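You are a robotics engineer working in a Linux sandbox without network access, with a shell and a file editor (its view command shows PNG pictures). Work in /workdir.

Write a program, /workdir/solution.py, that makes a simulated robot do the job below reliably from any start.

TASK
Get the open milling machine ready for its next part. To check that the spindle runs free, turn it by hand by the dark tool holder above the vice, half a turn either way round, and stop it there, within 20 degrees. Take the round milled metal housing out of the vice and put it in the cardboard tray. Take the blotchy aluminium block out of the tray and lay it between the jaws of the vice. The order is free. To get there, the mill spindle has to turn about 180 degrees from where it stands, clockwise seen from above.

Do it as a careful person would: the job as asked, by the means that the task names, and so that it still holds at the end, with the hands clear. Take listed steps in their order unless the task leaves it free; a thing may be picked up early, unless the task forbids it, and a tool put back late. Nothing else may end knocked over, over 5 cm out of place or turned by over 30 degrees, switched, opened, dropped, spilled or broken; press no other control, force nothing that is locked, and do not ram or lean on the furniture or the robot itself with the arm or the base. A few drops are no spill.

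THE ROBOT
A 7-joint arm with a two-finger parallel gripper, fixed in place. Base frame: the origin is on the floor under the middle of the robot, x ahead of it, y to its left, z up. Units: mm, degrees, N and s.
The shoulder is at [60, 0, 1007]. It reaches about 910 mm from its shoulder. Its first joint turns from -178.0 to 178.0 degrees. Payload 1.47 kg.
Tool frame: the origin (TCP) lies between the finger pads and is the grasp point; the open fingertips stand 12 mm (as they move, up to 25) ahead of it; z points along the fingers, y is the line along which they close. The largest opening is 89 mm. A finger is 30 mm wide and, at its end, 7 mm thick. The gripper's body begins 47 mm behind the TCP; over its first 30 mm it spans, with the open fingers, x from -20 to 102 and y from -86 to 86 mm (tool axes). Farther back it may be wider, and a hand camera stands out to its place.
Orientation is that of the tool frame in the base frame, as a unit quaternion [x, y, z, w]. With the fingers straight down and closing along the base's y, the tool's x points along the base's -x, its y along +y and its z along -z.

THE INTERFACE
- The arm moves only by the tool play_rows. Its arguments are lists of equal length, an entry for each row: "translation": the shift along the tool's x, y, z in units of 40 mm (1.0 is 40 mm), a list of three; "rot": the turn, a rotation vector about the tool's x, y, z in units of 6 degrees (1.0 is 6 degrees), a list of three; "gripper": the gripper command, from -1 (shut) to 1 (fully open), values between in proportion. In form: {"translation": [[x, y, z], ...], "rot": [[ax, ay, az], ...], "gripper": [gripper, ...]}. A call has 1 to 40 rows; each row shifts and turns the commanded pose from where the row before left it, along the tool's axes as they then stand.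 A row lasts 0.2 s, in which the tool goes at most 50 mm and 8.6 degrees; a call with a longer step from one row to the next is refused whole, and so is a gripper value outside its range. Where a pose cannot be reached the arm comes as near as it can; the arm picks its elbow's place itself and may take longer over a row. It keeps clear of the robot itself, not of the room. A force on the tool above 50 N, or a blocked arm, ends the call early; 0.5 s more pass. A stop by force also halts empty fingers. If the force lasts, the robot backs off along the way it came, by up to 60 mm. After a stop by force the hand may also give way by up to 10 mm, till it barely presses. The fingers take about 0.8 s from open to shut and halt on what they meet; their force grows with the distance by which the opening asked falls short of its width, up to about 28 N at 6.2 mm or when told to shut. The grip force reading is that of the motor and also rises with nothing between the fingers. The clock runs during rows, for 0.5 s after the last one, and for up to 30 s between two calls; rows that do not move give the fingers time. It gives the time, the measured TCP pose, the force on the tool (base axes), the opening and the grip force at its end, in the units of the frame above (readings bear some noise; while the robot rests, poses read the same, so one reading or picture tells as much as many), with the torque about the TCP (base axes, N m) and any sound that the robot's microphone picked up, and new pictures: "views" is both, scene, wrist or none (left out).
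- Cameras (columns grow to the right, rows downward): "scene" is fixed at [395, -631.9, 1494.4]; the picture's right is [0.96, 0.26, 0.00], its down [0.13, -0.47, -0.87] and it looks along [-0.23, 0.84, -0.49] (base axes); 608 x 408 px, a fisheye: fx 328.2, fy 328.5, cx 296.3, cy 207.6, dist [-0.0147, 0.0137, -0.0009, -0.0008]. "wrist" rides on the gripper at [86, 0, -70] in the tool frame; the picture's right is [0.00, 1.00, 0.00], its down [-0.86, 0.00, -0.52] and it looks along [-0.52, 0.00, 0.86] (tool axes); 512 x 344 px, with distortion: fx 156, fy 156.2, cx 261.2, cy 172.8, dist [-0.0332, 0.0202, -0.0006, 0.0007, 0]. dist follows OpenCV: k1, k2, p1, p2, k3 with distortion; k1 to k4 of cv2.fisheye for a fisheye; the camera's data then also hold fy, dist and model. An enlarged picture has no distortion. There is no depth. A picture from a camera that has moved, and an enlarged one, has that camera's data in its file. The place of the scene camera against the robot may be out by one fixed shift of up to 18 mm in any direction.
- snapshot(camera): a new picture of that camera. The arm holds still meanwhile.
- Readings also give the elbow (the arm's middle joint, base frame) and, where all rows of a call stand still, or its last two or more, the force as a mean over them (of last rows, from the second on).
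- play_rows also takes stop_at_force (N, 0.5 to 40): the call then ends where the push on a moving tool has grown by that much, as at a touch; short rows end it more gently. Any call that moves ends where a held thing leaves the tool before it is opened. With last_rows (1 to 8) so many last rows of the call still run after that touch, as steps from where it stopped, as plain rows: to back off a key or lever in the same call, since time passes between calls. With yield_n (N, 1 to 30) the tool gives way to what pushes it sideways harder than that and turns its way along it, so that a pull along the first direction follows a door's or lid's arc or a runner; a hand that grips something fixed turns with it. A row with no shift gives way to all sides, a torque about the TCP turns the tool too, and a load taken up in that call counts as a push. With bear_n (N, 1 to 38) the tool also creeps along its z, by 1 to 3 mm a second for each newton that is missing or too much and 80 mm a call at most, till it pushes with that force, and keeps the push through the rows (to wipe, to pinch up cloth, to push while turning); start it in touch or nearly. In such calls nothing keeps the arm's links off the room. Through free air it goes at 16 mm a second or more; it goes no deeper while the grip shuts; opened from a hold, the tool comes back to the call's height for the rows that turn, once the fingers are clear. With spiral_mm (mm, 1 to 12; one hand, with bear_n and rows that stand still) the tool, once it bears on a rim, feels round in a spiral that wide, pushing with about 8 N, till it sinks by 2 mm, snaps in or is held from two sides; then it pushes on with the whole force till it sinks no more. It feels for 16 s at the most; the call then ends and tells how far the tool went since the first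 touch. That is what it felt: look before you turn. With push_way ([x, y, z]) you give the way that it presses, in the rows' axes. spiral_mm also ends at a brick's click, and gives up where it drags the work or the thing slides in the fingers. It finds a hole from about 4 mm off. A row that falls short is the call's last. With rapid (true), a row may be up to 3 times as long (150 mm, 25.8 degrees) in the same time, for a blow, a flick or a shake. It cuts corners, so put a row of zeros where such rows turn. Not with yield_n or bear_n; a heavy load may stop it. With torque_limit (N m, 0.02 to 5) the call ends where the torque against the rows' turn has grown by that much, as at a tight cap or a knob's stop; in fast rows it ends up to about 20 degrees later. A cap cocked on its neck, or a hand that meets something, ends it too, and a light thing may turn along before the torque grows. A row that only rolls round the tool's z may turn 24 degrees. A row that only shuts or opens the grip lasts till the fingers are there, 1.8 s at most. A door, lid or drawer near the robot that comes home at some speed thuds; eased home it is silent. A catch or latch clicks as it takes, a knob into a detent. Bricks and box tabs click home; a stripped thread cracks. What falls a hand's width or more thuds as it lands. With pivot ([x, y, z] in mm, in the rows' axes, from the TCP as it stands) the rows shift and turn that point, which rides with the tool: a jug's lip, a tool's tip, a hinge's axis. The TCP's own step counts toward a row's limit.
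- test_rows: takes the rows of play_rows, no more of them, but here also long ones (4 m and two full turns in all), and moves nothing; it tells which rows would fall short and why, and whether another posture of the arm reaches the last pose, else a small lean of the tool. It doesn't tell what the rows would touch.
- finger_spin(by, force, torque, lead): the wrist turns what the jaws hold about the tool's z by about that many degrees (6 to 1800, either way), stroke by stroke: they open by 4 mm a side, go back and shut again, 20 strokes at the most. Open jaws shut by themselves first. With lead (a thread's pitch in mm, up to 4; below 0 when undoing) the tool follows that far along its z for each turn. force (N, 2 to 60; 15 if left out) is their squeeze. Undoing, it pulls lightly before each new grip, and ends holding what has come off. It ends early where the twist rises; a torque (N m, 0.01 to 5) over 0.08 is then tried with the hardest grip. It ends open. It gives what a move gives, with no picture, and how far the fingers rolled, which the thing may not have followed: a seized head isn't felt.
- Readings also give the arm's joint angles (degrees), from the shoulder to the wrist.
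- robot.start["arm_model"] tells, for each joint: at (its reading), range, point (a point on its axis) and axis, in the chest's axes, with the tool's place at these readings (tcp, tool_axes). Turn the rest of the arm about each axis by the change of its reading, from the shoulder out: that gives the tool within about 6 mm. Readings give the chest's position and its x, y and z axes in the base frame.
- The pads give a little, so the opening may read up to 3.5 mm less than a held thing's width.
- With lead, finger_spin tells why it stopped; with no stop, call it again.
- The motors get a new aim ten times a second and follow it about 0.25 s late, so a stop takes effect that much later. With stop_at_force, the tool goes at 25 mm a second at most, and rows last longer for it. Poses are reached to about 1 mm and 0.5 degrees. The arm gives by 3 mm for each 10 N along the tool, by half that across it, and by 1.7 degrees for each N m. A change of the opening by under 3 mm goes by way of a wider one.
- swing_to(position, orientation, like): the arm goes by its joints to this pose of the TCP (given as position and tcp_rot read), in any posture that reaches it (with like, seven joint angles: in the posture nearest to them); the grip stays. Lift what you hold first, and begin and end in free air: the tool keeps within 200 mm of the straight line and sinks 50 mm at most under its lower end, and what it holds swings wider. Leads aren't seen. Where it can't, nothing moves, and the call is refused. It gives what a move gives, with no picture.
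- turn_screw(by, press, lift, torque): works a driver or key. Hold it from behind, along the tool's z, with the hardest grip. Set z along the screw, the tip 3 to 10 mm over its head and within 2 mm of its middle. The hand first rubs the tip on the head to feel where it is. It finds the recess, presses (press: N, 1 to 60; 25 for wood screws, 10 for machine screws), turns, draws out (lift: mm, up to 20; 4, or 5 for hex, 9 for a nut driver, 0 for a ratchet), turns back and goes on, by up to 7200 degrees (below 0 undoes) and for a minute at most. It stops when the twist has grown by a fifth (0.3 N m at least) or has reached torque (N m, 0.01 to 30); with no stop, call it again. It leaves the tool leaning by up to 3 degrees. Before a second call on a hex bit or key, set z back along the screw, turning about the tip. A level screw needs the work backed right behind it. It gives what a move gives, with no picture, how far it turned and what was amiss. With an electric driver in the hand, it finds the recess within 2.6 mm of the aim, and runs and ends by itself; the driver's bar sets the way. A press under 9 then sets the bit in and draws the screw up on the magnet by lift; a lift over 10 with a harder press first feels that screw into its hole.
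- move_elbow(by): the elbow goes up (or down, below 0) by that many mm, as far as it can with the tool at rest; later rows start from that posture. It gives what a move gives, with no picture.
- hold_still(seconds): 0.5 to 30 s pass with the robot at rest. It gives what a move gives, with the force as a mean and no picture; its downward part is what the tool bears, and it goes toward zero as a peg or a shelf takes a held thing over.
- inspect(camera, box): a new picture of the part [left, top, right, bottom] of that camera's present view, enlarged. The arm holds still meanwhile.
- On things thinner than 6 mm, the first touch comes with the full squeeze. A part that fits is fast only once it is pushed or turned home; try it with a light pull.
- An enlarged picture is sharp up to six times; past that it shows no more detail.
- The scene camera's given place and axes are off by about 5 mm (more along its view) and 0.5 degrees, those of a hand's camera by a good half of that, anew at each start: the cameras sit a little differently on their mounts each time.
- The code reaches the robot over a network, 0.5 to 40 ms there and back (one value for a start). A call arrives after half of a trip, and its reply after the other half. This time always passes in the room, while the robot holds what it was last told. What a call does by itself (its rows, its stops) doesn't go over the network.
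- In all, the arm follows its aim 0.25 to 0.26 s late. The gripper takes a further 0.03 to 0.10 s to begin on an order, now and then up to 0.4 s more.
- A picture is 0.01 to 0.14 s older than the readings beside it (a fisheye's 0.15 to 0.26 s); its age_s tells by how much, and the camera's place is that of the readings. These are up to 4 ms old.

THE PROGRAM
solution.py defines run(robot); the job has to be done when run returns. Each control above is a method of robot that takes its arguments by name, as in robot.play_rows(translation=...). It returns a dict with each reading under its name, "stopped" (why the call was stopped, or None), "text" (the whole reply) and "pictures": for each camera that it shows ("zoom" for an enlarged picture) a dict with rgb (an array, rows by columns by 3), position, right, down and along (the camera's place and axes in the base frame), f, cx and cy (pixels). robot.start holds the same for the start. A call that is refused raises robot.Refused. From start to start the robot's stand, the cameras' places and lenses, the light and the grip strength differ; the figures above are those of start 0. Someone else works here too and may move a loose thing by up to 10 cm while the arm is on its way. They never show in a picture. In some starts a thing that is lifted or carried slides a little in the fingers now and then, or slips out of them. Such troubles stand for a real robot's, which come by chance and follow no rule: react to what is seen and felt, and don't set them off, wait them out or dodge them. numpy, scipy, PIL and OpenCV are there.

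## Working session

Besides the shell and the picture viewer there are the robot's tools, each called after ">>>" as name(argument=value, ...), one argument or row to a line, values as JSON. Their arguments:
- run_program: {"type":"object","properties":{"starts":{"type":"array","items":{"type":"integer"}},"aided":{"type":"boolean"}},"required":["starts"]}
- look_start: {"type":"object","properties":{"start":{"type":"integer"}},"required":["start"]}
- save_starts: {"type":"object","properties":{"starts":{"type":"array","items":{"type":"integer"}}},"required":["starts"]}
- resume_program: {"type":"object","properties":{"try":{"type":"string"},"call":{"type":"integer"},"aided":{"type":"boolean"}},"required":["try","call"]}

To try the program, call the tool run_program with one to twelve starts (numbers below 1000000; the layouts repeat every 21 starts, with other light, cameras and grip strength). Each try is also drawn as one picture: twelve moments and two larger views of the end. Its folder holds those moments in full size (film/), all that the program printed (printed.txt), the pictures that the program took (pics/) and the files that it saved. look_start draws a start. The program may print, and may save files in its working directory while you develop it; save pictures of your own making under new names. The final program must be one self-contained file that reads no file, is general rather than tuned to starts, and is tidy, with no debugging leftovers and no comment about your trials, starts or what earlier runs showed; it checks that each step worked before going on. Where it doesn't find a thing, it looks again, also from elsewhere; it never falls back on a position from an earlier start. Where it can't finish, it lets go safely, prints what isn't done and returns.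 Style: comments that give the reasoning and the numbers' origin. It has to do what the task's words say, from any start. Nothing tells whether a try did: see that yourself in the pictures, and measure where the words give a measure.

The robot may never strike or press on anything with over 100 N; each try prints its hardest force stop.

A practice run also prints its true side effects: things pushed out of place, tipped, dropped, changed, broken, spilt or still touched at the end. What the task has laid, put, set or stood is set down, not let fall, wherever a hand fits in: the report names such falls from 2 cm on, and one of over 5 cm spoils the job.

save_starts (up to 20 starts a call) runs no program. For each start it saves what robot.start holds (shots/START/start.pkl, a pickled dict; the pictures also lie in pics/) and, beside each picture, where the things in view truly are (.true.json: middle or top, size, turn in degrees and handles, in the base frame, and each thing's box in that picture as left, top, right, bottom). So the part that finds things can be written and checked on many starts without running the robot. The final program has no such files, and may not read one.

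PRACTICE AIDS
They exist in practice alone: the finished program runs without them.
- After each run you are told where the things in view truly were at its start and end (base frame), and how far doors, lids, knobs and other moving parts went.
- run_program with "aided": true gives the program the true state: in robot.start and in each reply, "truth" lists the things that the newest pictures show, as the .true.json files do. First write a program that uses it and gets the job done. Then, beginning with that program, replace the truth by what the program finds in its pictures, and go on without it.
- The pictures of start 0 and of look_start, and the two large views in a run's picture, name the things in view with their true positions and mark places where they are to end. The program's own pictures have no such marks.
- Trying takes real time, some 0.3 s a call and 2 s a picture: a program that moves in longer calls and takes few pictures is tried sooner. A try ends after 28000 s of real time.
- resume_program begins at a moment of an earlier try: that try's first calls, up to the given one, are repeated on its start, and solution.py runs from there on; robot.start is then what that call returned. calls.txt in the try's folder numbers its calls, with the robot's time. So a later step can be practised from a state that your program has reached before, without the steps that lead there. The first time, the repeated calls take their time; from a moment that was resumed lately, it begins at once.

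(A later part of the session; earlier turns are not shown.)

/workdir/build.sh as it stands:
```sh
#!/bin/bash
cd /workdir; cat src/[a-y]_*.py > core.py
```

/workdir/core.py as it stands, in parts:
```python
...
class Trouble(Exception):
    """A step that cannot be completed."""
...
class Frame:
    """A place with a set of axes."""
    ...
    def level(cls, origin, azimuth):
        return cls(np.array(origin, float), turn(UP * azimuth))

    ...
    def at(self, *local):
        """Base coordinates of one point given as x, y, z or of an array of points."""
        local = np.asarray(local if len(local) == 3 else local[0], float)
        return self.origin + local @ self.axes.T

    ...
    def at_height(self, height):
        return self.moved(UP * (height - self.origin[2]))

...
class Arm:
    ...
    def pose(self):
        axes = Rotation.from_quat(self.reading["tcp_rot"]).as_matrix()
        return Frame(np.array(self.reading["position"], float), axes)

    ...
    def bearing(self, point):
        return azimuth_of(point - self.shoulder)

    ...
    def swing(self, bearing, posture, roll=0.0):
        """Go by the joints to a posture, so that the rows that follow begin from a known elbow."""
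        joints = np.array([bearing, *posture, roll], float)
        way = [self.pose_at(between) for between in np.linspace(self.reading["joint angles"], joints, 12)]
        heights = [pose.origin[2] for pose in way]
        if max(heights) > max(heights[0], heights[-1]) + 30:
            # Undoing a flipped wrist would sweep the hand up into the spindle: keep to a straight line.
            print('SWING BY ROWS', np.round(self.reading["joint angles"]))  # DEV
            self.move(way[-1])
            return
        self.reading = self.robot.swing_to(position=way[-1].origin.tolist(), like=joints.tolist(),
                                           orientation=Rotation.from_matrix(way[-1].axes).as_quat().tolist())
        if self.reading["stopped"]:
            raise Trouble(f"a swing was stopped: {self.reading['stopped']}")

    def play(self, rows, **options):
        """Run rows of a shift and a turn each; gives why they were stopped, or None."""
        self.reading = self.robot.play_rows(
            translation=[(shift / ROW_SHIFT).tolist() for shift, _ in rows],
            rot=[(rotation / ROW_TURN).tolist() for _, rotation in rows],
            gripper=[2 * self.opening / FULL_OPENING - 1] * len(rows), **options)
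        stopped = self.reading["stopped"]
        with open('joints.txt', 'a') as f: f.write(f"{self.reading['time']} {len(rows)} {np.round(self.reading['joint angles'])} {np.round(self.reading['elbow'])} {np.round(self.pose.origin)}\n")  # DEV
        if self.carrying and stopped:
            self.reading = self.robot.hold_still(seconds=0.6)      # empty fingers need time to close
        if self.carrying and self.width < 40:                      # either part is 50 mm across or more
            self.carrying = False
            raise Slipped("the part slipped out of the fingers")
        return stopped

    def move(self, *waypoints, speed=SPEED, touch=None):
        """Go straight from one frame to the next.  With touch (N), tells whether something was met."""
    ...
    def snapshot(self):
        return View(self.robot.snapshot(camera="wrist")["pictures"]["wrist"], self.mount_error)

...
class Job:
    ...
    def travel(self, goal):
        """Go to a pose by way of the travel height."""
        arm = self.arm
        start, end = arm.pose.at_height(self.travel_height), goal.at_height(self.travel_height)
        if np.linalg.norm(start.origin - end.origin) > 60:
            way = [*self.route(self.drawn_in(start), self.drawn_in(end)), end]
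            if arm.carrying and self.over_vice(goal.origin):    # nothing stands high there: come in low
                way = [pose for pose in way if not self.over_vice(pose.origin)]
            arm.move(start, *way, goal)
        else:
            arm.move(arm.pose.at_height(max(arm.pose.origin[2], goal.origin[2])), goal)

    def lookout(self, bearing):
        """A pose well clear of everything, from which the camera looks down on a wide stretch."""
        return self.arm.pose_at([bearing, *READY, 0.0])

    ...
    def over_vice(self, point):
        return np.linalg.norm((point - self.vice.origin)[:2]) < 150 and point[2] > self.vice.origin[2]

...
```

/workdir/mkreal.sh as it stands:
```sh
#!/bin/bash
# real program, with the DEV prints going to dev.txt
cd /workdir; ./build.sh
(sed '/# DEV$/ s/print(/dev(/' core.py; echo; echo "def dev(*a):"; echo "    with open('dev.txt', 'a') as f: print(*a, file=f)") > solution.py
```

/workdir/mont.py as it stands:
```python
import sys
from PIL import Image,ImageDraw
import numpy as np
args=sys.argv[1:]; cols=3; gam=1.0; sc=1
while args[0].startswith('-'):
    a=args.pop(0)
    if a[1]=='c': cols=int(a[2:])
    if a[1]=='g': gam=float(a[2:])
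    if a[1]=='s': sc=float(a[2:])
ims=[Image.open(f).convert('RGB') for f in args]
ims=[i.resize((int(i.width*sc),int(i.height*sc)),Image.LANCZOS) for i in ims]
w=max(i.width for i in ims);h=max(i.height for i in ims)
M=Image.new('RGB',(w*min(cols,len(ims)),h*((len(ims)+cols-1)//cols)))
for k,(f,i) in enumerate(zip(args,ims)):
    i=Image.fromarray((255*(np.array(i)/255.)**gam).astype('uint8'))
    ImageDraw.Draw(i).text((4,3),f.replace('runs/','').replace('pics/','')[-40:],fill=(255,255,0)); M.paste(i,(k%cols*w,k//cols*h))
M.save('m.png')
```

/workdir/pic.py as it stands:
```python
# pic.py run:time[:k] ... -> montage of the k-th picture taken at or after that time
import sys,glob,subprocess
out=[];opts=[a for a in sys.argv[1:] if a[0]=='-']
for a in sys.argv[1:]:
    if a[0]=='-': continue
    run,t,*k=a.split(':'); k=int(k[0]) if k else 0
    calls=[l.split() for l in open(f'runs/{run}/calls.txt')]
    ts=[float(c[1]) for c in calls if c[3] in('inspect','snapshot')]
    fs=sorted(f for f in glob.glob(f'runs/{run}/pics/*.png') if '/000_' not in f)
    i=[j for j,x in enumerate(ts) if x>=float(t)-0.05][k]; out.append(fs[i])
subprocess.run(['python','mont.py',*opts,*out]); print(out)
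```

```bash
cd /workdir && python - <<'E'
p='src/e_arm.py'; s=open(p).read()
old=s[s.index('        self.reading = self.robot.swing_to(position=way[-1]'):s.index('    def play(self')]
new='''        self.swing_to(way[-1], joints)

    def swing_to(self, pose, like):
        self.reading = self.robot.swing_to(position=pose.origin.tolist(), like=list(map(float, like)),
                                           orientation=Rotation.from_matrix(pose.axes).as_quat().tolist())
        if self.reading["stopped"]:
            raise Trouble(f"a swing was stopped: {self.reading['stopped']}")

    def untwist(self, height):
        """Round an upright upper arm, joints 1 and 3 trade their angles freely.

        From about a quarter turn on, drawing the hand in would tip the elbow over sideways and
        down, against the machine.  A swing on the spot, at a safe height, undoes that.
        """
        joints = self.reading["joint angles"]
        if abs(joints[2]) > 85:
            self.move(self.pose.at_height(height))
            with suppress(self.robot.Refused):
                self.swing_to(self.pose, [joints[0] + joints[2], 0, 0, *joints[3:]])
            print('UNTWIST', joints, self.reading["joint angles"])  # DEV

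'''
s=s.replace(old,new); open(p,'w').write(s)
p='src/f_job.py'; s=open(p).read()
s=s.replace('''        if np.linalg.norm(start.origin - end.origin) > 60:
            way = [''','''        if np.linalg.norm(start.origin - end.origin) > 60:
            if not self.over_vice(start.origin):                # a swing may rise, or sink by 50 mm
                arm.untwist(self.travel_height + 30)
            way = [''')
open(p,'w').write(s)
E
./build.sh; (cat core.py | grep -v 'joints.txt'; cat <<'E'

def run(robot):
    robot.start["pictures"] = robot.snapshot(camera="wrist")["pictures"]
    job = Job(robot); arm = job.arm
    job.vice = Frame.level((501.8,290.1,928.9),44.9); job.tray_glimpse = job.vice.at(-751,-453,-61)
    print(arm.reading["joint angles"])
    try:
        job.travel(job.lookout(arm.bearing(job.vice.origin)))
    except Trouble as t:
        print(t)
    r = arm.reading
    print(r["time"], r["position"], r["joint angles"], r["elbow"])
E
) > solution.py; grep -n " 128.4 " runs/038_start1/calls.txt
```

```text
85:85 128.4 s play_rows
```

>>> resume_program(
  try="037_start1",
  call=91,
)

```text
start 1: the program ran to its end; ended at 150 s after 4 calls; force stops 0; side effects: part was dropped, not set down; milled metal housing was let fall 11 cm into its place; picture: runs/042_start1/film.png
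truly, at the start (base frame, mm): mill spindle middle [502.0, 290.0, 1273.0], turned to 0.0 degrees (shut 0.0, open 360.0); milled metal housing middle [497.0, 285.0, 944.0], turned -135.0 degrees; cardboard tray middle [289.0, -561.0, 886.0], turned -136.0 degrees; tarnished aluminium block middle [268.0, -540.0, 873.0], turned -135.0 degrees; machine vice top [502.0, 290.0, 930.0], turned -135.0 degrees; spindle head middle [595.0, 383.0, 1506.0], slid to 0.0 (shut 0.0, open 250.0)
truly, at the end (base frame, mm): mill spindle middle [502.0, 290.0, 1273.0], turned to 0.0 degrees (shut 0.0, open 360.0); milled metal housing middle [476.0, -411.0, 881.0], turned -28.0 degrees; cardboard tray middle [289.0, -561.0, 886.0], turned -136.0 degrees; tarnished aluminium block middle [268.0, -540.0, 873.0], turned -135.0 degrees; machine vice top [502.0, 290.0, 930.0], turned -135.0 degrees; vice jaw middle [541.0, 329.0, 935.0], slid to 0.0 (shut 0.0, open 19.0); cycle start button middle [18.0, 371.0, 1290.0], slid to -0.0 (shut 0.0, open 4.0)
truly, parts that move: mill spindle turns from 0 (shut) to 360 (open) degrees: 0 at the start, 0 to 0 on the way, 0 at the end; spindle head slides from 0 (shut) to 250 (open) mm: 0 at the start, 0 to 0 on the way, 0 at the end; console run button slides from 0 (shut) to 2 (open) mm: -0 at the start, -0 to -0 on the way, -0 at the end; vice jaw slides from 0 (shut) to 19 (open) mm: 0 at the start, 0 to 0 on the way, 0 at the end; vice valve turns from 0 (shut) to 90 (open) degrees: 0 at the start, 0 to 0 on the way, 0 at the end; cycle start button slides from 0 (shut) to 4 (open) mm: -0 at the start, -0 to -0 on the way, -0 at the end
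[40.4, -8.1, -102.3, 117.6, 7.5, 33.4, -29.7]
UNTWIST [40.4, -8.1, -102.3, 117.6, 7.5, 33.4, -29.7] [-57.1, 0.7, -7.3, 113.9, 19.3, 39.4, -37.0]
150.4 [365.1, 201.2, 1124.5] [-6.8, -52.0, 25.1, 138.1, 32.8, 63.8, -26.8] [-139.0, 47.8, 1223.8]
```

>>> resume_program(
  try="038_start1",
  call=85,
)

```text
start 1: the program ran to its end; ended at 139 s after 4 calls; force stops 0; side effects: none; picture: runs/043_start1/film.png
truly, at the start (base frame, mm): mill spindle middle [502.0, 290.0, 1273.0], turned to 0.0 degrees (shut 0.0, open 360.0); milled metal housing middle [497.0, 285.0, 944.0], turned -135.0 degrees; cardboard tray middle [289.0, -561.0, 886.0], turned -136.0 degrees; tarnished aluminium block middle [268.0, -540.0, 873.0], turned -135.0 degrees; machine vice top [502.0, 290.0, 930.0], turned -135.0 degrees; spindle head middle [595.0, 383.0, 1506.0], slid to 0.0 (shut 0.0, open 250.0)
truly, at the end (base frame, mm): mill spindle middle [502.0, 290.0, 1273.0], turned to 0.0 degrees (shut 0.0, open 360.0); milled metal housing middle [452.0, -491.0, 868.0], turned 150.0 degrees; cardboard tray middle [289.0, -561.0, 886.0], turned -136.0 degrees; tarnished aluminium block middle [268.0, -540.0, 873.0], turned -135.0 degrees; machine vice top [502.0, 290.0, 930.0], turned -135.0 degrees; vice jaw middle [541.0, 329.0, 935.0], slid to 0.0 (shut 0.0, open 19.0); cycle start button middle [18.0, 371.0, 1290.0], slid to -0.0 (shut 0.0, open 4.0)
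truly, parts that move: mill spindle turns from 0 (shut) to 360 (open) degrees: 0 at the start, 0 to 0 on the way, 0 at the end; spindle head slides from 0 (shut) to 250 (open) mm: 0 at the start, 0 to 0 on the way, 0 at the end; vice jaw slides from 0 (shut) to 19 (open) mm: 0 at the start, 0 to 0 on the way, 0 at the end; console run button slides from 0 (shut) to 2 (open) mm: -0 at the start, -0 to -0 on the way, -0 at the end; cycle start button slides from 0 (shut) to 4 (open) mm: -0 at the start, -0 to -0 on the way, -0 at the end
[70.3, -29.7, -111.6, 90.8, -18.9, 74.3, -61.3]
UNTWIST [70.3, -29.7, -111.6, 90.8, -18.9, 74.3, -61.3] [-54.4, 14.6, -2.8, 86.7, 10.5, 77.4, -80.3]
138.7 [369.1, 201.8, 1122.1] [-7.2, -51.6, 25.8, 138.3, 32.7, 62.8, -26.4] [-135.5, 47.3, 1226.2]
```

```bash
cd /workdir && rm -rf src_bak3 && cp -r src src_bak3 && ./mkreal.sh
```

```text
(no output)
```

>>> run_program(
  starts=[130,131,132,133,134,135,136,137,138,139,187,208],
)

```text
start 130: the program ran to its end; ended at 195 s after 133 calls; force stops 0; side effects: none; picture: runs/044_start130/film.png
truly, at the start (base frame, mm): mill spindle middle [502.0, 290.0, 1273.0], turned to 0.0 degrees (shut 0.0, open 360.0); milled metal housing middle [497.0, 285.0, 944.0], turned -135.0 degrees; cardboard tray middle [289.0, -561.0, 886.0], turned -136.0 degrees; tarnished aluminium block middle [268.0, -540.0, 873.0], turned -135.0 degrees; machine vice top [502.0, 290.0, 930.0], turned -135.0 degrees; screen console middle [362.0, -237.0, 902.0], turned -135.0 degrees; console run button middle [346.0, -361.0, 940.0], slid to -0.0 (shut 0.0, open 2.0); braided console lead middle [213.0, -222.0, 845.0]
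truly, at the end (base frame, mm): mill spindle middle [502.0, 290.0, 1272.0], turned to 178.1 degrees (shut 0.0, open 360.0); milled metal housing middle [346.0, -619.0, 871.0], turned 143.0 degrees; cardboard tray middle [289.0, -561.0, 886.0], turned -136.0 degrees; tarnished aluminium block middle [503.0, 290.0, 940.0], turned -45.0 degrees; machine vice top [502.0, 290.0, 930.0], turned -135.0 degrees; vice jaw middle [541.0, 329.0, 935.0], slid to 0.0 (shut 0.0, open 19.0); cycle start button middle [18.0, 371.0, 1290.0], slid to -0.0 (shut 0.0, open 4.0)
truly, parts that move: mill spindle turns from 0 (shut) to 360 (open) degrees: 0 at the start, 0 to 178.1 on the way, 178.1 at the end; console run button slides from 0 (shut) to 2 (open) mm: -0 at the start, -0 to -0 on the way, -0 at the end; vice jaw slides from 0 (shut) to 19 (open) mm: 0 at the start, 0 to 0 on the way, 0 at the end; vice valve turns from 0 (shut) to 90 (open) degrees: 0 at the start, 0 to 0 on the way, 0 at the end; spindle head slides from 0 (shut) to 250 (open) mm: 0 at the start, 0 to 0.9 on the way, 0.9 at the end; cycle start button slides from 0 (shut) to 4 (open) mm: -0 at the start, -0 to -0 on the way, -0 at the end
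The machine is ready.

start 131: the program ran to its end; ended at 194 s after 133 calls; force stops 0; side effects: none; picture: runs/044_start131/film.png
truly, at the start (base frame, mm): mill spindle middle [467.0, 325.0, 1273.0], turned to 0.0 degrees (shut 0.0, open 360.0); milled metal housing middle [462.0, 320.0, 944.0], turned -135.0 degrees; cardboard tray middle [253.0, -526.0, 886.0], turned -136.0 degrees; tarnished aluminium block middle [233.0, -505.0, 873.0], turned -135.0 degrees; machine vice top [467.0, 325.0, 930.0], turned -135.0 degrees; screen console middle [327.0, -201.0, 902.0], turned -135.0 degrees; console run button middle [311.0, -325.0, 940.0], slid to -0.0 (shut 0.0, open 2.0); braided console lead middle [178.0, -187.0, 845.0]
truly, at the end (base frame, mm): mill spindle middle [467.0, 325.0, 1272.0], turned to 178.5 degrees (shut 0.0, open 360.0); milled metal housing middle [309.0, -586.0, 871.0], turned 145.0 degrees; cardboard tray middle [254.0, -526.0, 886.0], turned -136.0 degrees; tarnished aluminium block middle [466.0, 327.0, 940.0], turned -45.0 degrees; machine vice top [467.0, 325.0, 930.0], turned -135.0 degrees; vice jaw middle [505.0, 364.0, 935.0], slid to 0.0 (shut 0.0, open 19.0)
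truly, parts that move: mill spindle turns from 0 (shut) to 360 (open) degrees: 0 at the start, 0 to 178.5 on the way, 178.5 at the end; console run button slides from 0 (shut) to 2 (open) mm: -0 at the start, -0 to -0 on the way, -0 at the end; vice jaw slides from 0 (shut) to 19 (open) mm: 0 at the start, 0 to 0 on the way, 0 at the end; spindle head slides from 0 (shut) to 250 (open) mm: 0 at the start, 0 to 0.9 on the way, 0.9 at the end
The machine is ready.

start 132: the program ran to its end; ended at 202 s after 133 calls; force stops 0; side effects: none; picture: runs/044_start132/film.png
truly, at the start (base frame, mm): mill spindle middle [431.0, 361.0, 1273.0], turned to 0.0 degrees (shut 0.0, open 360.0); milled metal housing middle [426.0, 356.0, 944.0], turned -135.0 degrees; cardboard tray middle [218.0, -491.0, 886.0], turned -136.0 degrees; tarnished aluminium block middle [197.0, -469.0, 873.0], turned -135.0 degrees; machine vice top [431.0, 361.0, 930.0], turned -135.0 degrees
truly, at the end (base frame, mm): mill spindle middle [431.0, 361.0, 1272.0], turned to 179.1 degrees (shut 0.0, open 360.0); milled metal housing middle [274.0, -548.0, 871.0], turned 134.0 degrees; cardboard tray middle [218.0, -491.0, 886.0], turned -136.0 degrees; tarnished aluminium block middle [432.0, 362.0, 940.0], turned -45.0 degrees; machine vice top [431.0, 361.0, 930.0], turned -135.0 degrees; vice jaw middle [470.0, 399.0, 935.0], slid to 0.0 (shut 0.0, open 19.0); vice valve middle [-57.0, 438.0, 1070.0], turned to 0.0 degrees (shut 0.0, open 90.0)
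truly, parts that move: mill spindle turns from 0 (shut) to 360 (open) degrees: 0 at the start, 0 to 179.3 on the way, 179.1 at the end; console run button slides from 0 (shut) to 2 (open) mm: -0 at the start, -0 to -0 on the way, -0 at the end; vice jaw slides from 0 (shut) to 19 (open) mm: 0 at the start, 0 to 0 on the way, 0 at the end; spindle head slides from 0 (shut) to 250 (open) mm: 0 at the start, 0 to 0.9 on the way, 0.9 at the end; vice valve turns from 0 (shut) to 90 (open) degrees: 0 at the start, 0 to 0 on the way, 0 at the end
The machine is ready.

start 133: the program ran to its end; ended at 198 s after 133 calls; force stops 0; side effects: none; picture: runs/044_start133/film.png
truly, at the start (base frame, mm): mill spindle middle [502.0, 290.0, 1273.0], turned to 0.0 degrees (shut 0.0, open 360.0); milled metal housing middle [497.0, 285.0, 944.0], turned -135.0 degrees; cardboard tray middle [289.0, -561.0, 886.0], turned -136.0 degrees; tarnished aluminium block middle [268.0, -540.0, 873.0], turned -135.0 degrees; machine vice top [502.0, 290.0, 930.0], turned -135.0 degrees; screen console middle [362.0, -237.0, 902.0], turned -135.0 degrees; console run button middle [346.0, -361.0, 940.0], slid to -0.0 (shut 0.0, open 2.0); braided console lead middle [213.0, -222.0, 845.0]
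truly, at the end (base frame, mm): mill spindle middle [502.0, 290.0, 1272.0], turned to 179.8 degrees (shut 0.0, open 360.0); cardboard tray middle [289.0, -561.0, 886.0], turned -136.0 degrees; tarnished aluminium block middle [503.0, 290.0, 940.0], turned -45.0 degrees; machine vice top [502.0, 290.0, 930.0], turned -135.0 degrees; vice jaw middle [541.0, 329.0, 935.0], slid to 0.0 (shut 0.0, open 19.0)
truly, parts that move: mill spindle turns from 0 (shut) to 360 (open) degrees: 0 at the start, 0 to 179.8 on the way, 179.8 at the end; console run button slides from 0 (shut) to 2 (open) mm: -0 at the start, -0 to -0 on the way, -0 at the end; vice jaw slides from 0 (shut) to 19 (open) mm: 0 at the start, 0 to 0 on the way, 0 at the end; spindle head slides from 0 (shut) to 250 (open) mm: 0 at the start, 0 to 0.9 on the way, 0.9 at the end
The machine is ready.

start 134: the program ran to its end; ended at 196 s after 133 calls; force stops 0; side effects: none; picture: runs/044_start134/film.png
truly, at the start (base frame, mm): mill spindle middle [467.0, 325.0, 1273.0], turned to 0.0 degrees (shut 0.0, open 360.0); milled metal housing middle [462.0, 320.0, 944.0], turned -135.0 degrees; cardboard tray middle [254.0, -526.0, 886.0], turned -136.0 degrees; tarnished aluminium block middle [233.0, -505.0, 873.0], turned -135.0 degrees; machine vice top [467.0, 325.0, 930.0], turned -135.0 degrees
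truly, at the end (base frame, mm): mill spindle middle [467.0, 325.0, 1272.0], turned to 179.9 degrees (shut 0.0, open 360.0); milled metal housing middle [311.0, -584.0, 871.0], turned 145.0 degrees; cardboard tray middle [254.0, -526.0, 886.0], turned -136.0 degrees; tarnished aluminium block middle [468.0, 327.0, 940.0], turned -45.0 degrees; machine vice top [467.0, 325.0, 930.0], turned -135.0 degrees; vice jaw middle [505.0, 364.0, 935.0], slid to 0.0 (shut 0.0, open 19.0); cycle start button middle [-18.0, 407.0, 1290.0], slid to -0.0 (shut 0.0, open 4.0)
truly, parts that move: mill spindle turns from 0 (shut) to 360 (open) degrees: 0 at the start, 0 to 179.9 on the way, 179.9 at the end; console run button slides from 0 (shut) to 2 (open) mm: -0 at the start, -0 to -0 on the way, -0 at the end; vice jaw slides from 0 (shut) to 19 (open) mm: 0 at the start, 0 to 0 on the way, 0 at the end; spindle head slides from 0 (shut) to 250 (open) mm: 0 at the start, 0 to 1 on the way, 1 at the end; cycle start button slides from 0 (shut) to 4 (open) mm: -0 at the start, -0 to -0 on the way, -0 at the end
The machine is ready.

start 135: the program ran to its end; ended at 244 s after 159 calls; force stops 0; side effects: none; picture: runs/044_start135/film.png
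truly, at the start (base frame, mm): mill spindle middle [431.0, 361.0, 1273.0], turned to 0.0 degrees (shut 0.0, open 360.0); milled metal housing middle [426.0, 356.0, 944.0], turned -135.0 degrees; cardboard tray middle [218.0, -491.0, 886.0], turned -136.0 degrees; tarnished aluminium block middle [197.0, -469.0, 873.0], turned -135.0 degrees; machine vice top [431.0, 361.0, 930.0], turned -135.0 degrees
truly, at the end (base frame, mm): mill spindle middle [431.0, 361.0, 1272.0], turned to 181.1 degrees (shut 0.0, open 360.0); milled metal housing middle [113.0, -389.0, 871.0], turned 153.0 degrees; cardboard tray middle [218.0, -491.0, 886.0], turned -136.0 degrees; tarnished aluminium block middle [433.0, 360.0, 940.0], turned -45.0 degrees; machine vice top [431.0, 361.0, 930.0], turned -135.0 degrees; vice jaw middle [470.0, 399.0, 935.0], slid to 0.0 (shut 0.0, open 19.0)
truly, parts that move: mill spindle turns from 0 (shut) to 360 (open) degrees: 0 at the start, 0 to 181.2 on the way, 181.1 at the end; console run button slides from 0 (shut) to 2 (open) mm: -0 at the start, -0 to -0 on the way, -0 at the end; vice jaw slides from 0 (shut) to 19 (open) mm: 0 at the start, 0 to 0 on the way, 0 at the end; spindle head slides from 0 (shut) to 250 (open) mm: 0 at the start, 0 to 0.9 on the way, 0.9 at the end
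Trying again: the part slipped out of the fingers
The machine is ready.

start 136: the program ran to its end; ended at 194 s after 131 calls; force stops 0; side effects: none; picture: runs/044_start136/film.png
truly, at the start (base frame, mm): mill spindle middle [502.0, 290.0, 1273.0], turned to 0.0 degrees (shut 0.0, open 360.0); milled metal housing middle [497.0, 285.0, 944.0], turned -135.0 degrees; cardboard tray middle [289.0, -561.0, 886.0], turned -136.0 degrees; tarnished aluminium block middle [268.0, -540.0, 873.0], turned -135.0 degrees; machine vice top [502.0, 290.0, 930.0], turned -135.0 degrees
truly, at the end (base frame, mm): mill spindle middle [502.0, 290.0, 1272.0], turned to 178.7 degrees (shut 0.0, open 360.0); cardboard tray middle [289.0, -561.0, 886.0], turned -136.0 degrees; tarnished aluminium block middle [502.0, 291.0, 940.0], turned -45.0 degrees; machine vice top [502.0, 290.0, 930.0], turned -135.0 degrees; vice jaw middle [541.0, 329.0, 935.0], slid to 0.0 (shut 0.0, open 19.0); vice valve middle [14.0, 368.0, 1070.0], turned to 0.0 degrees (shut 0.0, open 90.0); cycle start button middle [18.0, 371.0, 1290.0], slid to -0.0 (shut 0.0, open 4.0)
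truly, parts that move: mill spindle turns from 0 (shut) to 360 (open) degrees: 0 at the start, 0 to 178.7 on the way, 178.7 at the end; console run button slides from 0 (shut) to 2 (open) mm: -0 at the start, -0 to -0 on the way, -0 at the end; vice jaw slides from 0 (shut) to 19 (open) mm: 0 at the start, 0 to 0 on the way, 0 at the end; spindle head slides from 0 (shut) to 250 (open) mm: 0 at the start, 0 to 0.9 on the way, 0.9 at the end; vice valve turns from 0 (shut) to 90 (open) degrees: 0 at the start, 0 to 0 on the way, 0 at the end; cycle start button slides from 0 (shut) to 4 (open) mm: -0 at the start, -0 to -0 on the way, -0 at the end
The machine is ready.

start 137: the program ran to its end; ended at 197 s after 133 calls; force stops 0; side effects: none; picture: runs/044_start137/film.png
truly, at the start (base frame, mm): mill spindle middle [467.0, 325.0, 1273.0], turned to 0.0 degrees (shut 0.0, open 360.0); milled metal housing middle [462.0, 320.0, 944.0], turned -135.0 degrees; cardboard tray middle [254.0, -526.0, 886.0], turned -136.0 degrees; tarnished aluminium block middle [233.0, -505.0, 873.0], turned -135.0 degrees; machine vice top [467.0, 325.0, 930.0], turned -135.0 degrees
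truly, at the end (base frame, mm): mill spindle middle [467.0, 325.0, 1272.0], turned to 180.6 degrees (shut 0.0, open 360.0); milled metal housing middle [311.0, -584.0, 871.0], turned 143.0 degrees; cardboard tray middle [254.0, -526.0, 886.0], turned -136.0 degrees; tarnished aluminium block middle [467.0, 325.0, 940.0], turned -45.0 degrees; machine vice top [467.0, 325.0, 930.0], turned -135.0 degrees; vice jaw middle [505.0, 364.0, 935.0], slid to 0.0 (shut 0.0, open 19.0)
truly, parts that move: mill spindle turns from 0 (shut) to 360 (open) degrees: 0 at the start, 0 to 180.6 on the way, 180.6 at the end; console run button slides from 0 (shut) to 2 (open) mm: -0 at the start, -0 to -0 on the way, -0 at the end; vice jaw slides from 0 (shut) to 19 (open) mm: 0 at the start, 0 to 0 on the way, 0 at the end; spindle head slides from 0 (shut) to 250 (open) mm: 0 at the start, 0 to 0.9 on the way, 0.9 at the end
The machine is ready.

start 138: the program ran to its end; ended at 195 s after 133 calls; force stops 0; side effects: none; picture: runs/044_start138/film.png
truly, at the start (base frame, mm): mill spindle middle [467.0, 325.0, 1273.0], turned to 0.0 degrees (shut 0.0, open 360.0); milled metal housing middle [462.0, 320.0, 944.0], turned -135.0 degrees; cardboard tray middle [254.0, -526.0, 886.0], turned -136.0 degrees; tarnished aluminium block middle [233.0, -505.0, 873.0], turned -135.0 degrees; machine vice top [467.0, 325.0, 930.0], turned -135.0 degrees; spindle head middle [560.0, 418.0, 1506.0], slid to 0.0 (shut 0.0, open 250.0)
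truly, at the end (base frame, mm): mill spindle middle [467.0, 325.0, 1272.0], turned to 177.6 degrees (shut 0.0, open 360.0); milled metal housing middle [311.0, -586.0, 871.0], turned 143.0 degrees; cardboard tray middle [254.0, -526.0, 886.0], turned -136.0 degrees; tarnished aluminium block middle [469.0, 327.0, 940.0], turned -45.0 degrees; machine vice top [467.0, 325.0, 930.0], turned -135.0 degrees; vice jaw middle [505.0, 364.0, 935.0], slid to 0.0 (shut 0.0, open 19.0); cycle start button middle [-18.0, 407.0, 1290.0], slid to -0.0 (shut 0.0, open 4.0)
truly, parts that move: mill spindle turns from 0 (shut) to 360 (open) degrees: 0 at the start, 0 to 177.6 on the way, 177.6 at the end; spindle head slides from 0 (shut) to 250 (open) mm: 0 at the start, 0 to 0.9 on the way, 0.9 at the end; vice jaw slides from 0 (shut) to 19 (open) mm: 0 at the start, 0 to 0 on the way, 0 at the end; console run button slides from 0 (shut) to 2 (open) mm: -0 at the start, -0 to -0 on the way, -0 at the end; cycle start button slides from 0 (shut) to 4 (open) mm: -0 at the start, -0 to -0 on the way, -0 at the end
The machine is ready.

start 139: the program ran to its end; ended at 194 s after 133 calls; force stops 0; side effects: none; picture: runs/044_start139/film.png
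truly, at the start (base frame, mm): mill spindle middle [467.0, 325.0, 1273.0], turned to 0.0 degrees (shut 0.0, open 360.0); milled metal housing middle [462.0, 320.0, 944.0], turned -135.0 degrees; cardboard tray middle [253.0, -526.0, 886.0], turned -136.0 degrees; tarnished aluminium block middle [233.0, -505.0, 873.0], turned -135.0 degrees; machine vice top [467.0, 325.0, 930.0], turned -135.0 degrees; screen console middle [327.0, -201.0, 902.0], turned -135.0 degrees; console run button middle [311.0, -325.0, 940.0], slid to -0.0 (shut 0.0, open 2.0); braided console lead middle [178.0, -187.0, 845.0]
truly, at the end (base frame, mm): mill spindle middle [467.0, 325.0, 1272.0], turned to 179.5 degrees (shut 0.0, open 360.0); milled metal housing middle [306.0, -584.0, 871.0], turned 146.0 degrees; cardboard tray middle [254.0, -526.0, 886.0], turned -136.0 degrees; tarnished aluminium block middle [468.0, 324.0, 940.0], turned -45.0 degrees; machine vice top [467.0, 325.0, 930.0], turned -135.0 degrees; vice jaw middle [505.0, 364.0, 935.0], slid to 0.0 (shut 0.0, open 19.0); vice valve middle [-21.0, 403.0, 1070.0], turned to 0.0 degrees (shut 0.0, open 90.0)
truly, parts that move: mill spindle turns from 0 (shut) to 360 (open) degrees: 0 at the start, 0 to 179.5 on the way, 179.5 at the end; console run button slides from 0 (shut) to 2 (open) mm: -0 at the start, -0 to -0 on the way, -0 at the end; vice jaw slides from 0 (shut) to 19 (open) mm: 0 at the start, 0 to 0 on the way, 0 at the end; spindle head slides from 0 (shut) to 250 (open) mm: 0 at the start, 0 to 0.9 on the way, 0.9 at the end; vice valve turns from 0 (shut) to 90 (open) degrees: 0 at the start, 0 to 0 on the way, 0 at the end
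The machine is ready.

start 187: the program ran to its end; ended at 208 s after 159 calls; force stops 0; side effects: none; picture: runs/044_start187/film.png
truly, at the start (base frame, mm): mill spindle middle [250.0, 610.0, 1273.0], turned to 0.0 degrees (shut 0.0, open 360.0); milled metal housing middle [250.0, 603.0, 944.0], turned -90.0 degrees; cardboard tray middle [701.0, -143.0, 886.0], turned -91.0 degrees; tarnished aluminium block middle [671.0, -142.0, 873.0], turned -90.0 degrees; machine vice top [250.0, 610.0, 930.0], turned -90.0 degrees; console run button middle [600.0, 40.0, 940.0], slid to -0.0 (shut 0.0, open 2.0); screen console middle [524.0, 139.0, 902.0], turned -90.0 degrees; braided console lead middle [408.0, 44.0, 845.0]
truly, at the end (base frame, mm): mill spindle middle [250.0, 610.0, 1272.0], turned to 179.0 degrees (shut 0.0, open 360.0); milled metal housing middle [784.0, -143.0, 871.0], turned -162.0 degrees; cardboard tray middle [701.0, -143.0, 886.0], turned -91.0 degrees; tarnished aluminium block middle [250.0, 608.0, 940.0], turned 0.0 degrees; machine vice top [250.0, 610.0, 930.0], turned -90.0 degrees; vice valve middle [-150.0, 320.0, 1070.0], turned to 0.0 degrees (shut 0.0, open 90.0); vice jaw middle [250.0, 665.0, 935.0], slid to 0.0 (shut 0.0, open 19.0); coolant reservoir lid middle [-150.0, 287.0, 826.0], turned to -0.0 degrees (shut 0.0, open 92.0)
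truly, parts that move: mill spindle turns from 0 (shut) to 360 (open) degrees: 0 at the start, 0 to 179.1 on the way, 179 at the end; console run button slides from 0 (shut) to 2 (open) mm: -0 at the start, -0 to -0 on the way, -0 at the end; vice jaw slides from 0 (shut) to 19 (open) mm: 0 at the start, 0 to 0 on the way, 0 at the end; coolant reservoir lid turns from 0 (shut) to 92 (open) degrees: -0 at the start, -0 to -0 on the way, -0 at the end; spindle head slides from 0 (shut) to 250 (open) mm: 0 at the start, 0 to 0.9 on the way, 0.9 at the end; vice valve turns from 0 (shut) to 90 (open) degrees: 0 at the start, 0 to 0 on the way, 0 at the end
The machine is ready.

start 208: the program ran to its end; ended at 243 s after 173 calls; force stops 0; side effects: none; picture: runs/044_start208/film.png
truly, at the start (base frame, mm): milled metal housing middle [250.0, 603.0, 944.0], turned -90.0 degrees; cardboard tray middle [701.0, -143.0, 886.0], turned -91.0 degrees; tarnished aluminium block middle [671.0, -142.0, 873.0], turned -90.0 degrees; machine vice top [250.0, 610.0, 930.0], turned -90.0 degrees; console run button middle [600.0, 40.0, 940.0], slid to -0.0 (shut 0.0, open 2.0); screen console middle [524.0, 139.0, 902.0], turned -90.0 degrees; braided console lead middle [408.0, 44.0, 845.0]
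truly, at the end (base frame, mm): milled metal housing middle [783.0, -146.0, 871.0], turned -165.0 degrees; cardboard tray middle [701.0, -143.0, 886.0], turned -91.0 degrees; tarnished aluminium block middle [253.0, 607.0, 940.0], turned 0.0 degrees; machine vice top [250.0, 610.0, 930.0], turned -90.0 degrees; vice valve middle [-150.0, 320.0, 1070.0], turned to 0.0 degrees (shut 0.0, open 90.0); vice jaw middle [250.0, 665.0, 935.0], slid to 0.0 (shut 0.0, open 19.0); coolant reservoir lid middle [-150.0, 287.0, 826.0], turned to -0.0 degrees (shut 0.0, open 92.0)
truly, parts that move: console run button slides from 0 (shut) to 2 (open) mm: -0 at the start, -0 to -0 on the way, -0 at the end; vice valve turns from 0 (shut) to 90 (open) degrees: 0 at the start, 0 to 0 on the way, 0 at the end; vice jaw slides from 0 (shut) to 19 (open) mm: 0 at the start, 0 to 0 on the way, 0 at the end; coolant reservoir lid turns from 0 (shut) to 92 (open) degrees: -0 at the start, -0 to -0 on the way, -0 at the end; spindle head slides from 0 (shut) to 250 (open) mm: 0 at the start, 0 to 0.9 on the way, 0.9 at the end; mill spindle turns from 0 (shut) to 360 (open) degrees: 0 at the start, 0 to 179.4 on the way, 179.4 at the end
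Trying again: the part slipped out of the fingers
The machine is ready.
```

```bash
cd /workdir && for d in runs/044_*; do echo "== $d $(grep -E '^(vice|turned|UNTW|SWING|SHORT)' $d/dev.txt | tr '\n' ';' | cut -c1-170)"; grep -E "^(at|found|touch)" $d/dev.txt | sed -E 's/tilt//; s/ t [0-9.]+$//; s/found //' | tr -s ' ' | tr '\n' ';' | cut -c1-330; echo; done; t1=$(grep "found housing \[-7" runs/044_start133/dev.txt | awk '{print $NF}'); t2=$(grep "found housing \[-7" runs/044_start136/dev.txt | awk '{print $NF}'); python - <<E
import subprocess
subprocess.run(['python','pic.py','-s0.8',f'044_start133:{$t1+0.5}',f'044_start136:{$t2+0.5}','044_start136:188'])
E
```

```text
== runs/044_start130 vice [501.9 289.7 928.6] 45.0 5 0.14;turned 180 182;UNTWIST [49.0, -21.3, -119.0, 124.4, -10.6, 18.7, -22.1] [-92.1, 1.3, 19.5, 113.3, 20.6, 40.3, -40.6];
housing [ 1. -0. 20.] 180 1 0.86;touch -3.4;housing [-752. -540. -49.] 98 1 0.97;block [-752. -421. -48.] 0 3 0.96;touch 2.4;block [ 1. -1. 21.] 90 0 0.94;

== runs/044_start131 vice [466.4 325.5 929. ] 45.1 5 0.12;turned 180 182;UNTWIST [54.0, -23.6, -117.3, 108.1, -12.6, 27.6, -16.9] [-96.2, 11.9, 28.7, 104.9, 15.7, 32.6, -35.5];
housing [ 1. -0. 19.] 180 1 0.84;touch -5.9;housing [-757. -539. -51.] 100 1 0.96;block [-754. -419. -48.] 0 3 0.97;touch 3.1;block [ 1. 1. 19.] 91 1 0.95;

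== runs/044_start132 vice [431.4 361.9 928.7] 44.9 5 0.08;turned 180 183;UNTWIST [34.6, -15.9, -102.2, 118.5, -0.3, 25.3, -26.8] [-69.8, 2.7, -1.8, 113.9, 27.1, 33.5, -44.4];
housing [ 1. -1. 20.] 180 2 0.85;touch -3.8;housing [-753. -541. -50.] 89 1 0.96;block [-752. -424. -49.] 0 3 0.98;touch 2.2;block [ 1. -1. 20.] 90 1 0.93;

== runs/044_start133 vice [502.4 290.1 928.8] 44.9 5 0.21;turned 180 169;UNTWIST [49.7, -21.3, -119.6, 124.1, -10.7, 18.8, -21.8] [-93.4, 1.4, 20.9, 112.7, 20.0, 40.8, -40.0];
housing [ 1. -0. 20.] 179 1 0.83;touch -6.0;housing [-751. -540. -48.] 100 1 0.95;block [-752. -422. -47.] 0 3 0.97;touch 2.9;block [ 1. -0. 19.] 90 1 0.94;

== runs/044_start134 vice [467.1 325.3 928.6] 44.9 5 0.15;turned 180 186;UNTWIST [28.5, -16.7, -101.9, 133.5, -1.9, 17.1, -31.3] [-61.3, -7.2, -13.2, 122.2, 20.2, 40.2, -42.8];
housing [ 1. -1. 22.] 179 2 0.79;touch -5.4;housing [-752. -542. -49.] 100 1 0.96;block [-752. -423. -48.] 0 3 0.97;touch 2.5;block [ 2. 0. 18.] 90 1 0.94;

== runs/044_start135 vice [431.7 360.4 929.6] 45.2 5 0.16;turned 181 176;UNTWIST [32.7, -16.9, -99.9, 119.2, -1.9, 25.0, -26.1] [-49.7, 1.9, -21.8, 114.8, 29.3, 33.7, -46.6];UNTWIST [7.4, -37
housing [ 1. -1. 20.] 179 1 0.83;at [-753. -539. -7.];housing [-756. -535. -51.] 84 1 0.97;touch -4.2;housing [-754. -310. -49.] 108 1 0.98;block [-754. -419. -49.] 0 3 0.98;touch 11.9;block [ 0. -2. 20.] 90 0 0.9;

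== runs/044_start136 vice [502.1 289.2 928.5] 45.0 5 0.13;turned 180 179;
housing [ 1. -1. 20.] 180 1 0.75;touch -7.4;housing [-752. -543. -48.] 99 1 0.97;block [-752. -422. -48.] 0 3 0.97;touch 3.3;block [ 0. 0. 19.] 90 2 0.92;

== runs/044_start137 vice [467.6 325.5 928.9] 45.0 5 0.13;turned 180 177;UNTWIST [27.3, -18.2, -100.8, 133.5, -6.1, 17.1, -27.6] [-60.7, -6.7, -14.0, 121.7, 20.6, 40.2, -42.7];
housing [ 1. -0. 20.] 180 1 0.79;touch -4.0;housing [-752. -541. -50.] 98 1 0.98;block [-753. -422. -48.] 0 3 0.98;touch 6.6;block [-0. -1. 19.] 90 0 0.94;

== runs/044_start138 vice [467.2 325.2 929.1] 44.9 5 0.1;turned 179 180;UNTWIST [26.0, -18.0, -99.7, 133.7, -7.6, 17.5, -26.1] [-60.6, -7.3, -14.3, 122.2, 19.7, 40.3, -42.2];
housing [ 1. -0. 20.] 180 2 0.87;touch -2.9;housing [-752. -543. -50.] 98 1 0.98;block [-752. -422. -50.] 0 3 0.97;touch 5.2;block [ 2. -1. 18.] 90 1 0.95;

== runs/044_start139 vice [465.8 324.3 929.7] 45.1 5 0.11;turned 180 178;UNTWIST [53.7, -23.1, -117.1, 108.1, -12.2, 28.5, -17.0] [-94.2, 10.8, 26.4, 105.0, 15.9, 34.0, -35.0];
housing [ 1. -1. 20.] 180 1 0.89;touch -4.9;housing [-755. -535. -48.] 101 1 0.97;block [-753. -419. -51.] 0 2 0.97;touch 1.5;block [-0. -2. 19.] 90 0 0.95;

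== runs/044_start187 vice [250.3 610.4 928.8] 90.2 5 0.12;turned 180 172;
housing [ 1. -1. 24.] 180 1 0.84;touch -2.1;housing [-753. -540. -49.] 108 1 0.98;block [-754. -419. -48.] 0 3 0.97;touch 8.5;block [-1. -0. 19.] -90 1 0.92;

== runs/044_start208 vice [250.2 609.6 929.3] 90.0 5 0.13;turned 180 186;
housing [ 1. -0. 19.] 180 2 0.81;touch 7.1;housing [-754. -541. -51.] 105 1 0.95;block [-753. -422. -48.] 0 3 0.97;at [-693. -421. 84.];block [-762. -445. -45.] 3 3 0.97;touch 5.9;block [-3. -3. 18.] -90 2 0.95;

['runs/044_start133/pics/125_wrist.png', 'runs/044_start136/pics/126_wrist.png', 'runs/044_start136/pics/152_zoom.png']
```

View /workdir/m.png

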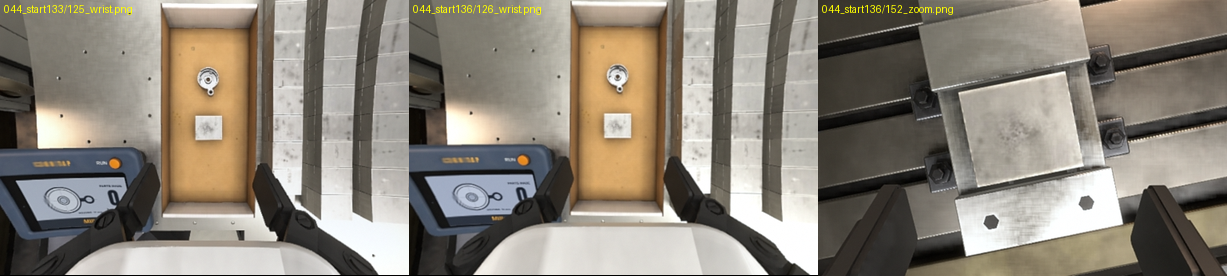

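```bash
cd /workdir && grep -B3 -A2 UNTW runs/044_start130/dev.txt | cut -c1-100; awk '$1>118' runs/044_start130/joints.txt | cut -c1-120; echo; awk '$1>150' runs/044_start136/joints.txt | cut -c1-120
```

```text
  examine 160.7 [-752. -421.  -48.] 15 0.96
  stop [-752. -424.  -45.] -90 30 dz -4.8
grasp [-753. -423.  -39.] -90 63.6 0.96 dz 1.4
UNTWIST [49.0, -21.3, -119.0, 124.4, -10.6, 18.7, -22.1] [-92.1, 1.3, 19.5, 113.3, 20.6, 40.3, -40.6
touch 2.4
  examine 189.3 [ 0.  0. 19.] 35 0.93
118.5 3 [ 32.  -4.   1. 135.   3.  18.  -4.] [  84.   18. 1303.] [504. 290. 958.]
119.5 2 [ 32.  -6.   2. 133.   3.  23.  -4.] [  75.   12. 1304.] [504. 290. 985.]
127.0 34 [-32.  32. -42.  96.  58.  37. -59.] [ 199. -128. 1240.] [ 356. -625.  957.]
129.5 2 [-34.  36. -39.  98.  66.  33. -67.] [ 209. -145. 1226.] [ 353. -625.  905.]
131.9 13 [-35.  37. -38.  98.  67.  32. -68.] [ 212. -147. 1216.] [ 353. -626.  890.]
134.8 3 [-35.  36. -37.  98.  68.  32. -68.] [ 212. -144. 1218.] [ 353. -625.  890.]
135.7 2 [-34.  34. -40.  98.  63.  34. -64.] [ 205. -137. 1228.] [ 353. -625.  919.]
137.2 5 [-30.  28. -46.  93.  51.  42. -53.] [ 189. -118. 1248.] [ 354. -624. 1013.]
138.6 3 [-30.  28. -46.  93.  51.  42. -53.] [ 191. -119. 1250.] [ 353. -624. 1014.]
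141.1 9 [-17. -19. -53. 121.  -3.  43. -25.] [ -18.  -22. 1295.] [ 225. -496. 1075.]
143.3 8 [-12.   7. -54. 116.  12.  30.  -8.] [ 117.  -55. 1295.] [ 313. -541. 1013.]
146.0 2 [-22.  20. -48. 103.  25.  35. -16.] [ 170.  -88. 1270.] [ 335. -589. 1014.]
147.2 2 [ -8.   2. -57. 120.   3.  29.  -2.] [  91.  -48. 1299.] [ 304. -526. 1012.]
149.6 8 [-12. -20. -58. 121.  -6.  43. -23.] [ -26.  -28. 1293.] [ 226. -498. 1072.]
151.2 4 [-14.  -3. -53. 123.  -5.  29.   3.] [  64.  -46. 1302.] [ 274. -524. 1014.]
151.9 1 [-14.  -3. -53. 123.  -5.  29.   3.] [  64.  -46. 1302.] [ 275. -524. 1015.]
153.1 2 [-23. -21. -43. 136. -27.  32.  20.] [ -17.   -6. 1294.] [ 246. -458. 1015.]
160.7 6 [  48.  -20. -117.  123.   -8.   21.  -24.] [  12. -121. 1276.] [ 271. -542.  929.]
163.1 2 [  54.  -23. -125.  124.  -13.   16.  -21.] [  11. -140. 1264.] [ 270. -544.  891.]
164.9 11 [  55.  -24. -126.  125.  -14.   15.  -20.] [  10. -146. 1262.] [ 270. -542.  883.]
165.7 1 [  54.  -23. -125.  125.  -13.   16.  -21.] [  11. -141. 1264.] [ 269. -542.  890.]
167.2 3 [  54.  -24. -124.  125.  -13.   15.  -21.] [  14. -141. 1262.] [ 269. -542.  889.]
168.1 2 [  49.  -21. -119.  124.  -11.   19.  -22.] [  10. -128. 1270.] [ 269. -541.  914.]
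169.4 3 [ 26. -10. -95. 114.   5.  38. -30.] [  32.  -70. 1296.] [ 267. -542. 1042.]
178.7 28 [-46. -25.  74. 130.  57.  37. -54.] [  20.  113. 1282.] [504. 292. 989.]
180.1 1 [-48. -22.  77. 131.  58.  32. -56.] [  32.  110. 1283.] [504. 290. 967.]
181.8 14 [-50. -20.  80. 132.  58.  30. -56.] [  40.  104. 1285.] [505. 291. 958.]
184.3 3 [-50. -20.  80. 132.  58.  30. -56.] [  40.  104. 1285.] [505. 291. 958.]
185.2 2 [-46. -24.  74. 130.  56.  36. -53.] [  26.  111. 1280.] [504. 292. 987.]
186.1 2 [-44. -26.  69. 128.  54.  40. -51.] [  15.  112. 1279.] [ 505.  291. 1014.]
187.5 3 [-44. -26.  69. 128.  54.  40. -51.] [  15.  112. 1279.] [ 505.  291. 1014.]
188.6 3 [-38. -39.  62. 134.  56.  46. -39.] [ -44.  137. 1251.] [ 469.  268. 1014.]
189.3 1 [-38. -39.  63. 133.  55.  46. -38.] [ -42.  141. 1251.] [ 469.  269. 1014.]
190.5 2 [-26. -50.  50. 145.  57.  52. -41.] [-110.  126. 1218.] [ 413.  231. 1012.]
191.8 3 [-26. -50.  50. 145.  57.  52. -41.] [-103.  125. 1221.] [ 413.  231. 1012.]
193.9 5 [ -7. -52.  25. 138.  33.  64. -27.] [-137.   48. 1223.] [ 366.  201. 1126.]

150.5 2 [-12.   2. -53. 120.   2.  29.  -1.] [  91.  -48. 1300.] [ 308. -525. 1014.]
152.9 8 [-14. -19. -56. 121.  -3.  43. -26.] [ -16.  -26. 1293.] [ 225. -498. 1071.]
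154.6 4 [-17.  -1. -51. 122.  -3.  28.   2.] [  76.  -43. 1299.] [ 277. -528. 1012.]
155.5 1 [-17.  -2. -50. 123.  -4.  28.   2.] [  69.  -42. 1300.] [ 276. -526. 1015.]
156.7 2 [-25. -19. -41. 135. -25.  31.  18.] [  -8.   -7. 1296.] [ 250. -460. 1014.]
164.2 5 [-15.  19. -60. 119.  56.  34. -67.] [ 163.  -74. 1275.] [ 270. -542.  927.]
166.5 2 [-20.  23. -54. 120.  64.  33. -74.] [ 180.  -90. 1264.] [ 271. -543.  890.]
168.6 11 [-21.  24. -53. 120.  66.  32. -75.] [ 180.  -92. 1263.] [ 270. -543.  884.]
169.3 1 [-20.  23. -54. 120.  64.  33. -74.] [ 179.  -90. 1266.] [ 269. -543.  889.]
170.8 3 [-20.  23. -54. 120.  64.  33. -74.] [ 179.  -90. 1266.] [ 269. -544.  889.]
171.8 2 [-17.  20. -57. 120.  58.  34. -69.] [ 166.  -79. 1271.] [ 269. -543.  916.]
178.3 30 [ 45.  -7. -12. 134.  16.  21. -26.] [  78.    2. 1304.] [505. 291. 987.]
179.7 1 [ 45.  -5. -12. 136.  18.  18. -28.] [  89.   11. 1305.] [505. 291. 967.]
181.5 14 [ 46.  -4. -12. 136.  20.  16. -29.] [  87.   13. 1306.] [503. 292. 958.]
183.9 3 [ 46.  -4. -12. 136.  19.  16. -29.] [  92.   19. 1304.] [503. 293. 958.]
184.9 2 [ 44.  -7. -11. 134.  15.  21. -25.] [  79.    2. 1304.] [504. 293. 988.]
185.8 2 [ 43.  -9. -11. 132.  12.  25. -22.] [  73.   -2. 1302.] [ 504.  292. 1013.]
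187.2 3 [ 43.  -9. -11. 132.  12.  25. -22.] [  73.   -2. 1302.] [ 504.  292. 1013.]
188.4 3 [ 36. -16.  -3. 138.  -2.  28.   2.] [  36.  -21. 1301.] [ 469.  270. 1014.]
189.2 1 [ 37. -17.  -3. 138.  -2.  28.   1.] [  39.  -20. 1303.] [ 469.  267. 1014.]
190.4 2 [ 36. -32.  -2. 150.  -2.  32.   1.] [ -29.  -68. 1282.] [ 409.  228. 1016.]
191.8 3 [ 36. -32.  -2. 150.  -2.  32.   1.] [ -29.  -68. 1282.] [ 409.  228. 1015.]
193.3 5 [ 36. -45.  -2. 140.  -2.  54.   2.] [ -78. -105. 1250.] [ 368.  201. 1121.]
```

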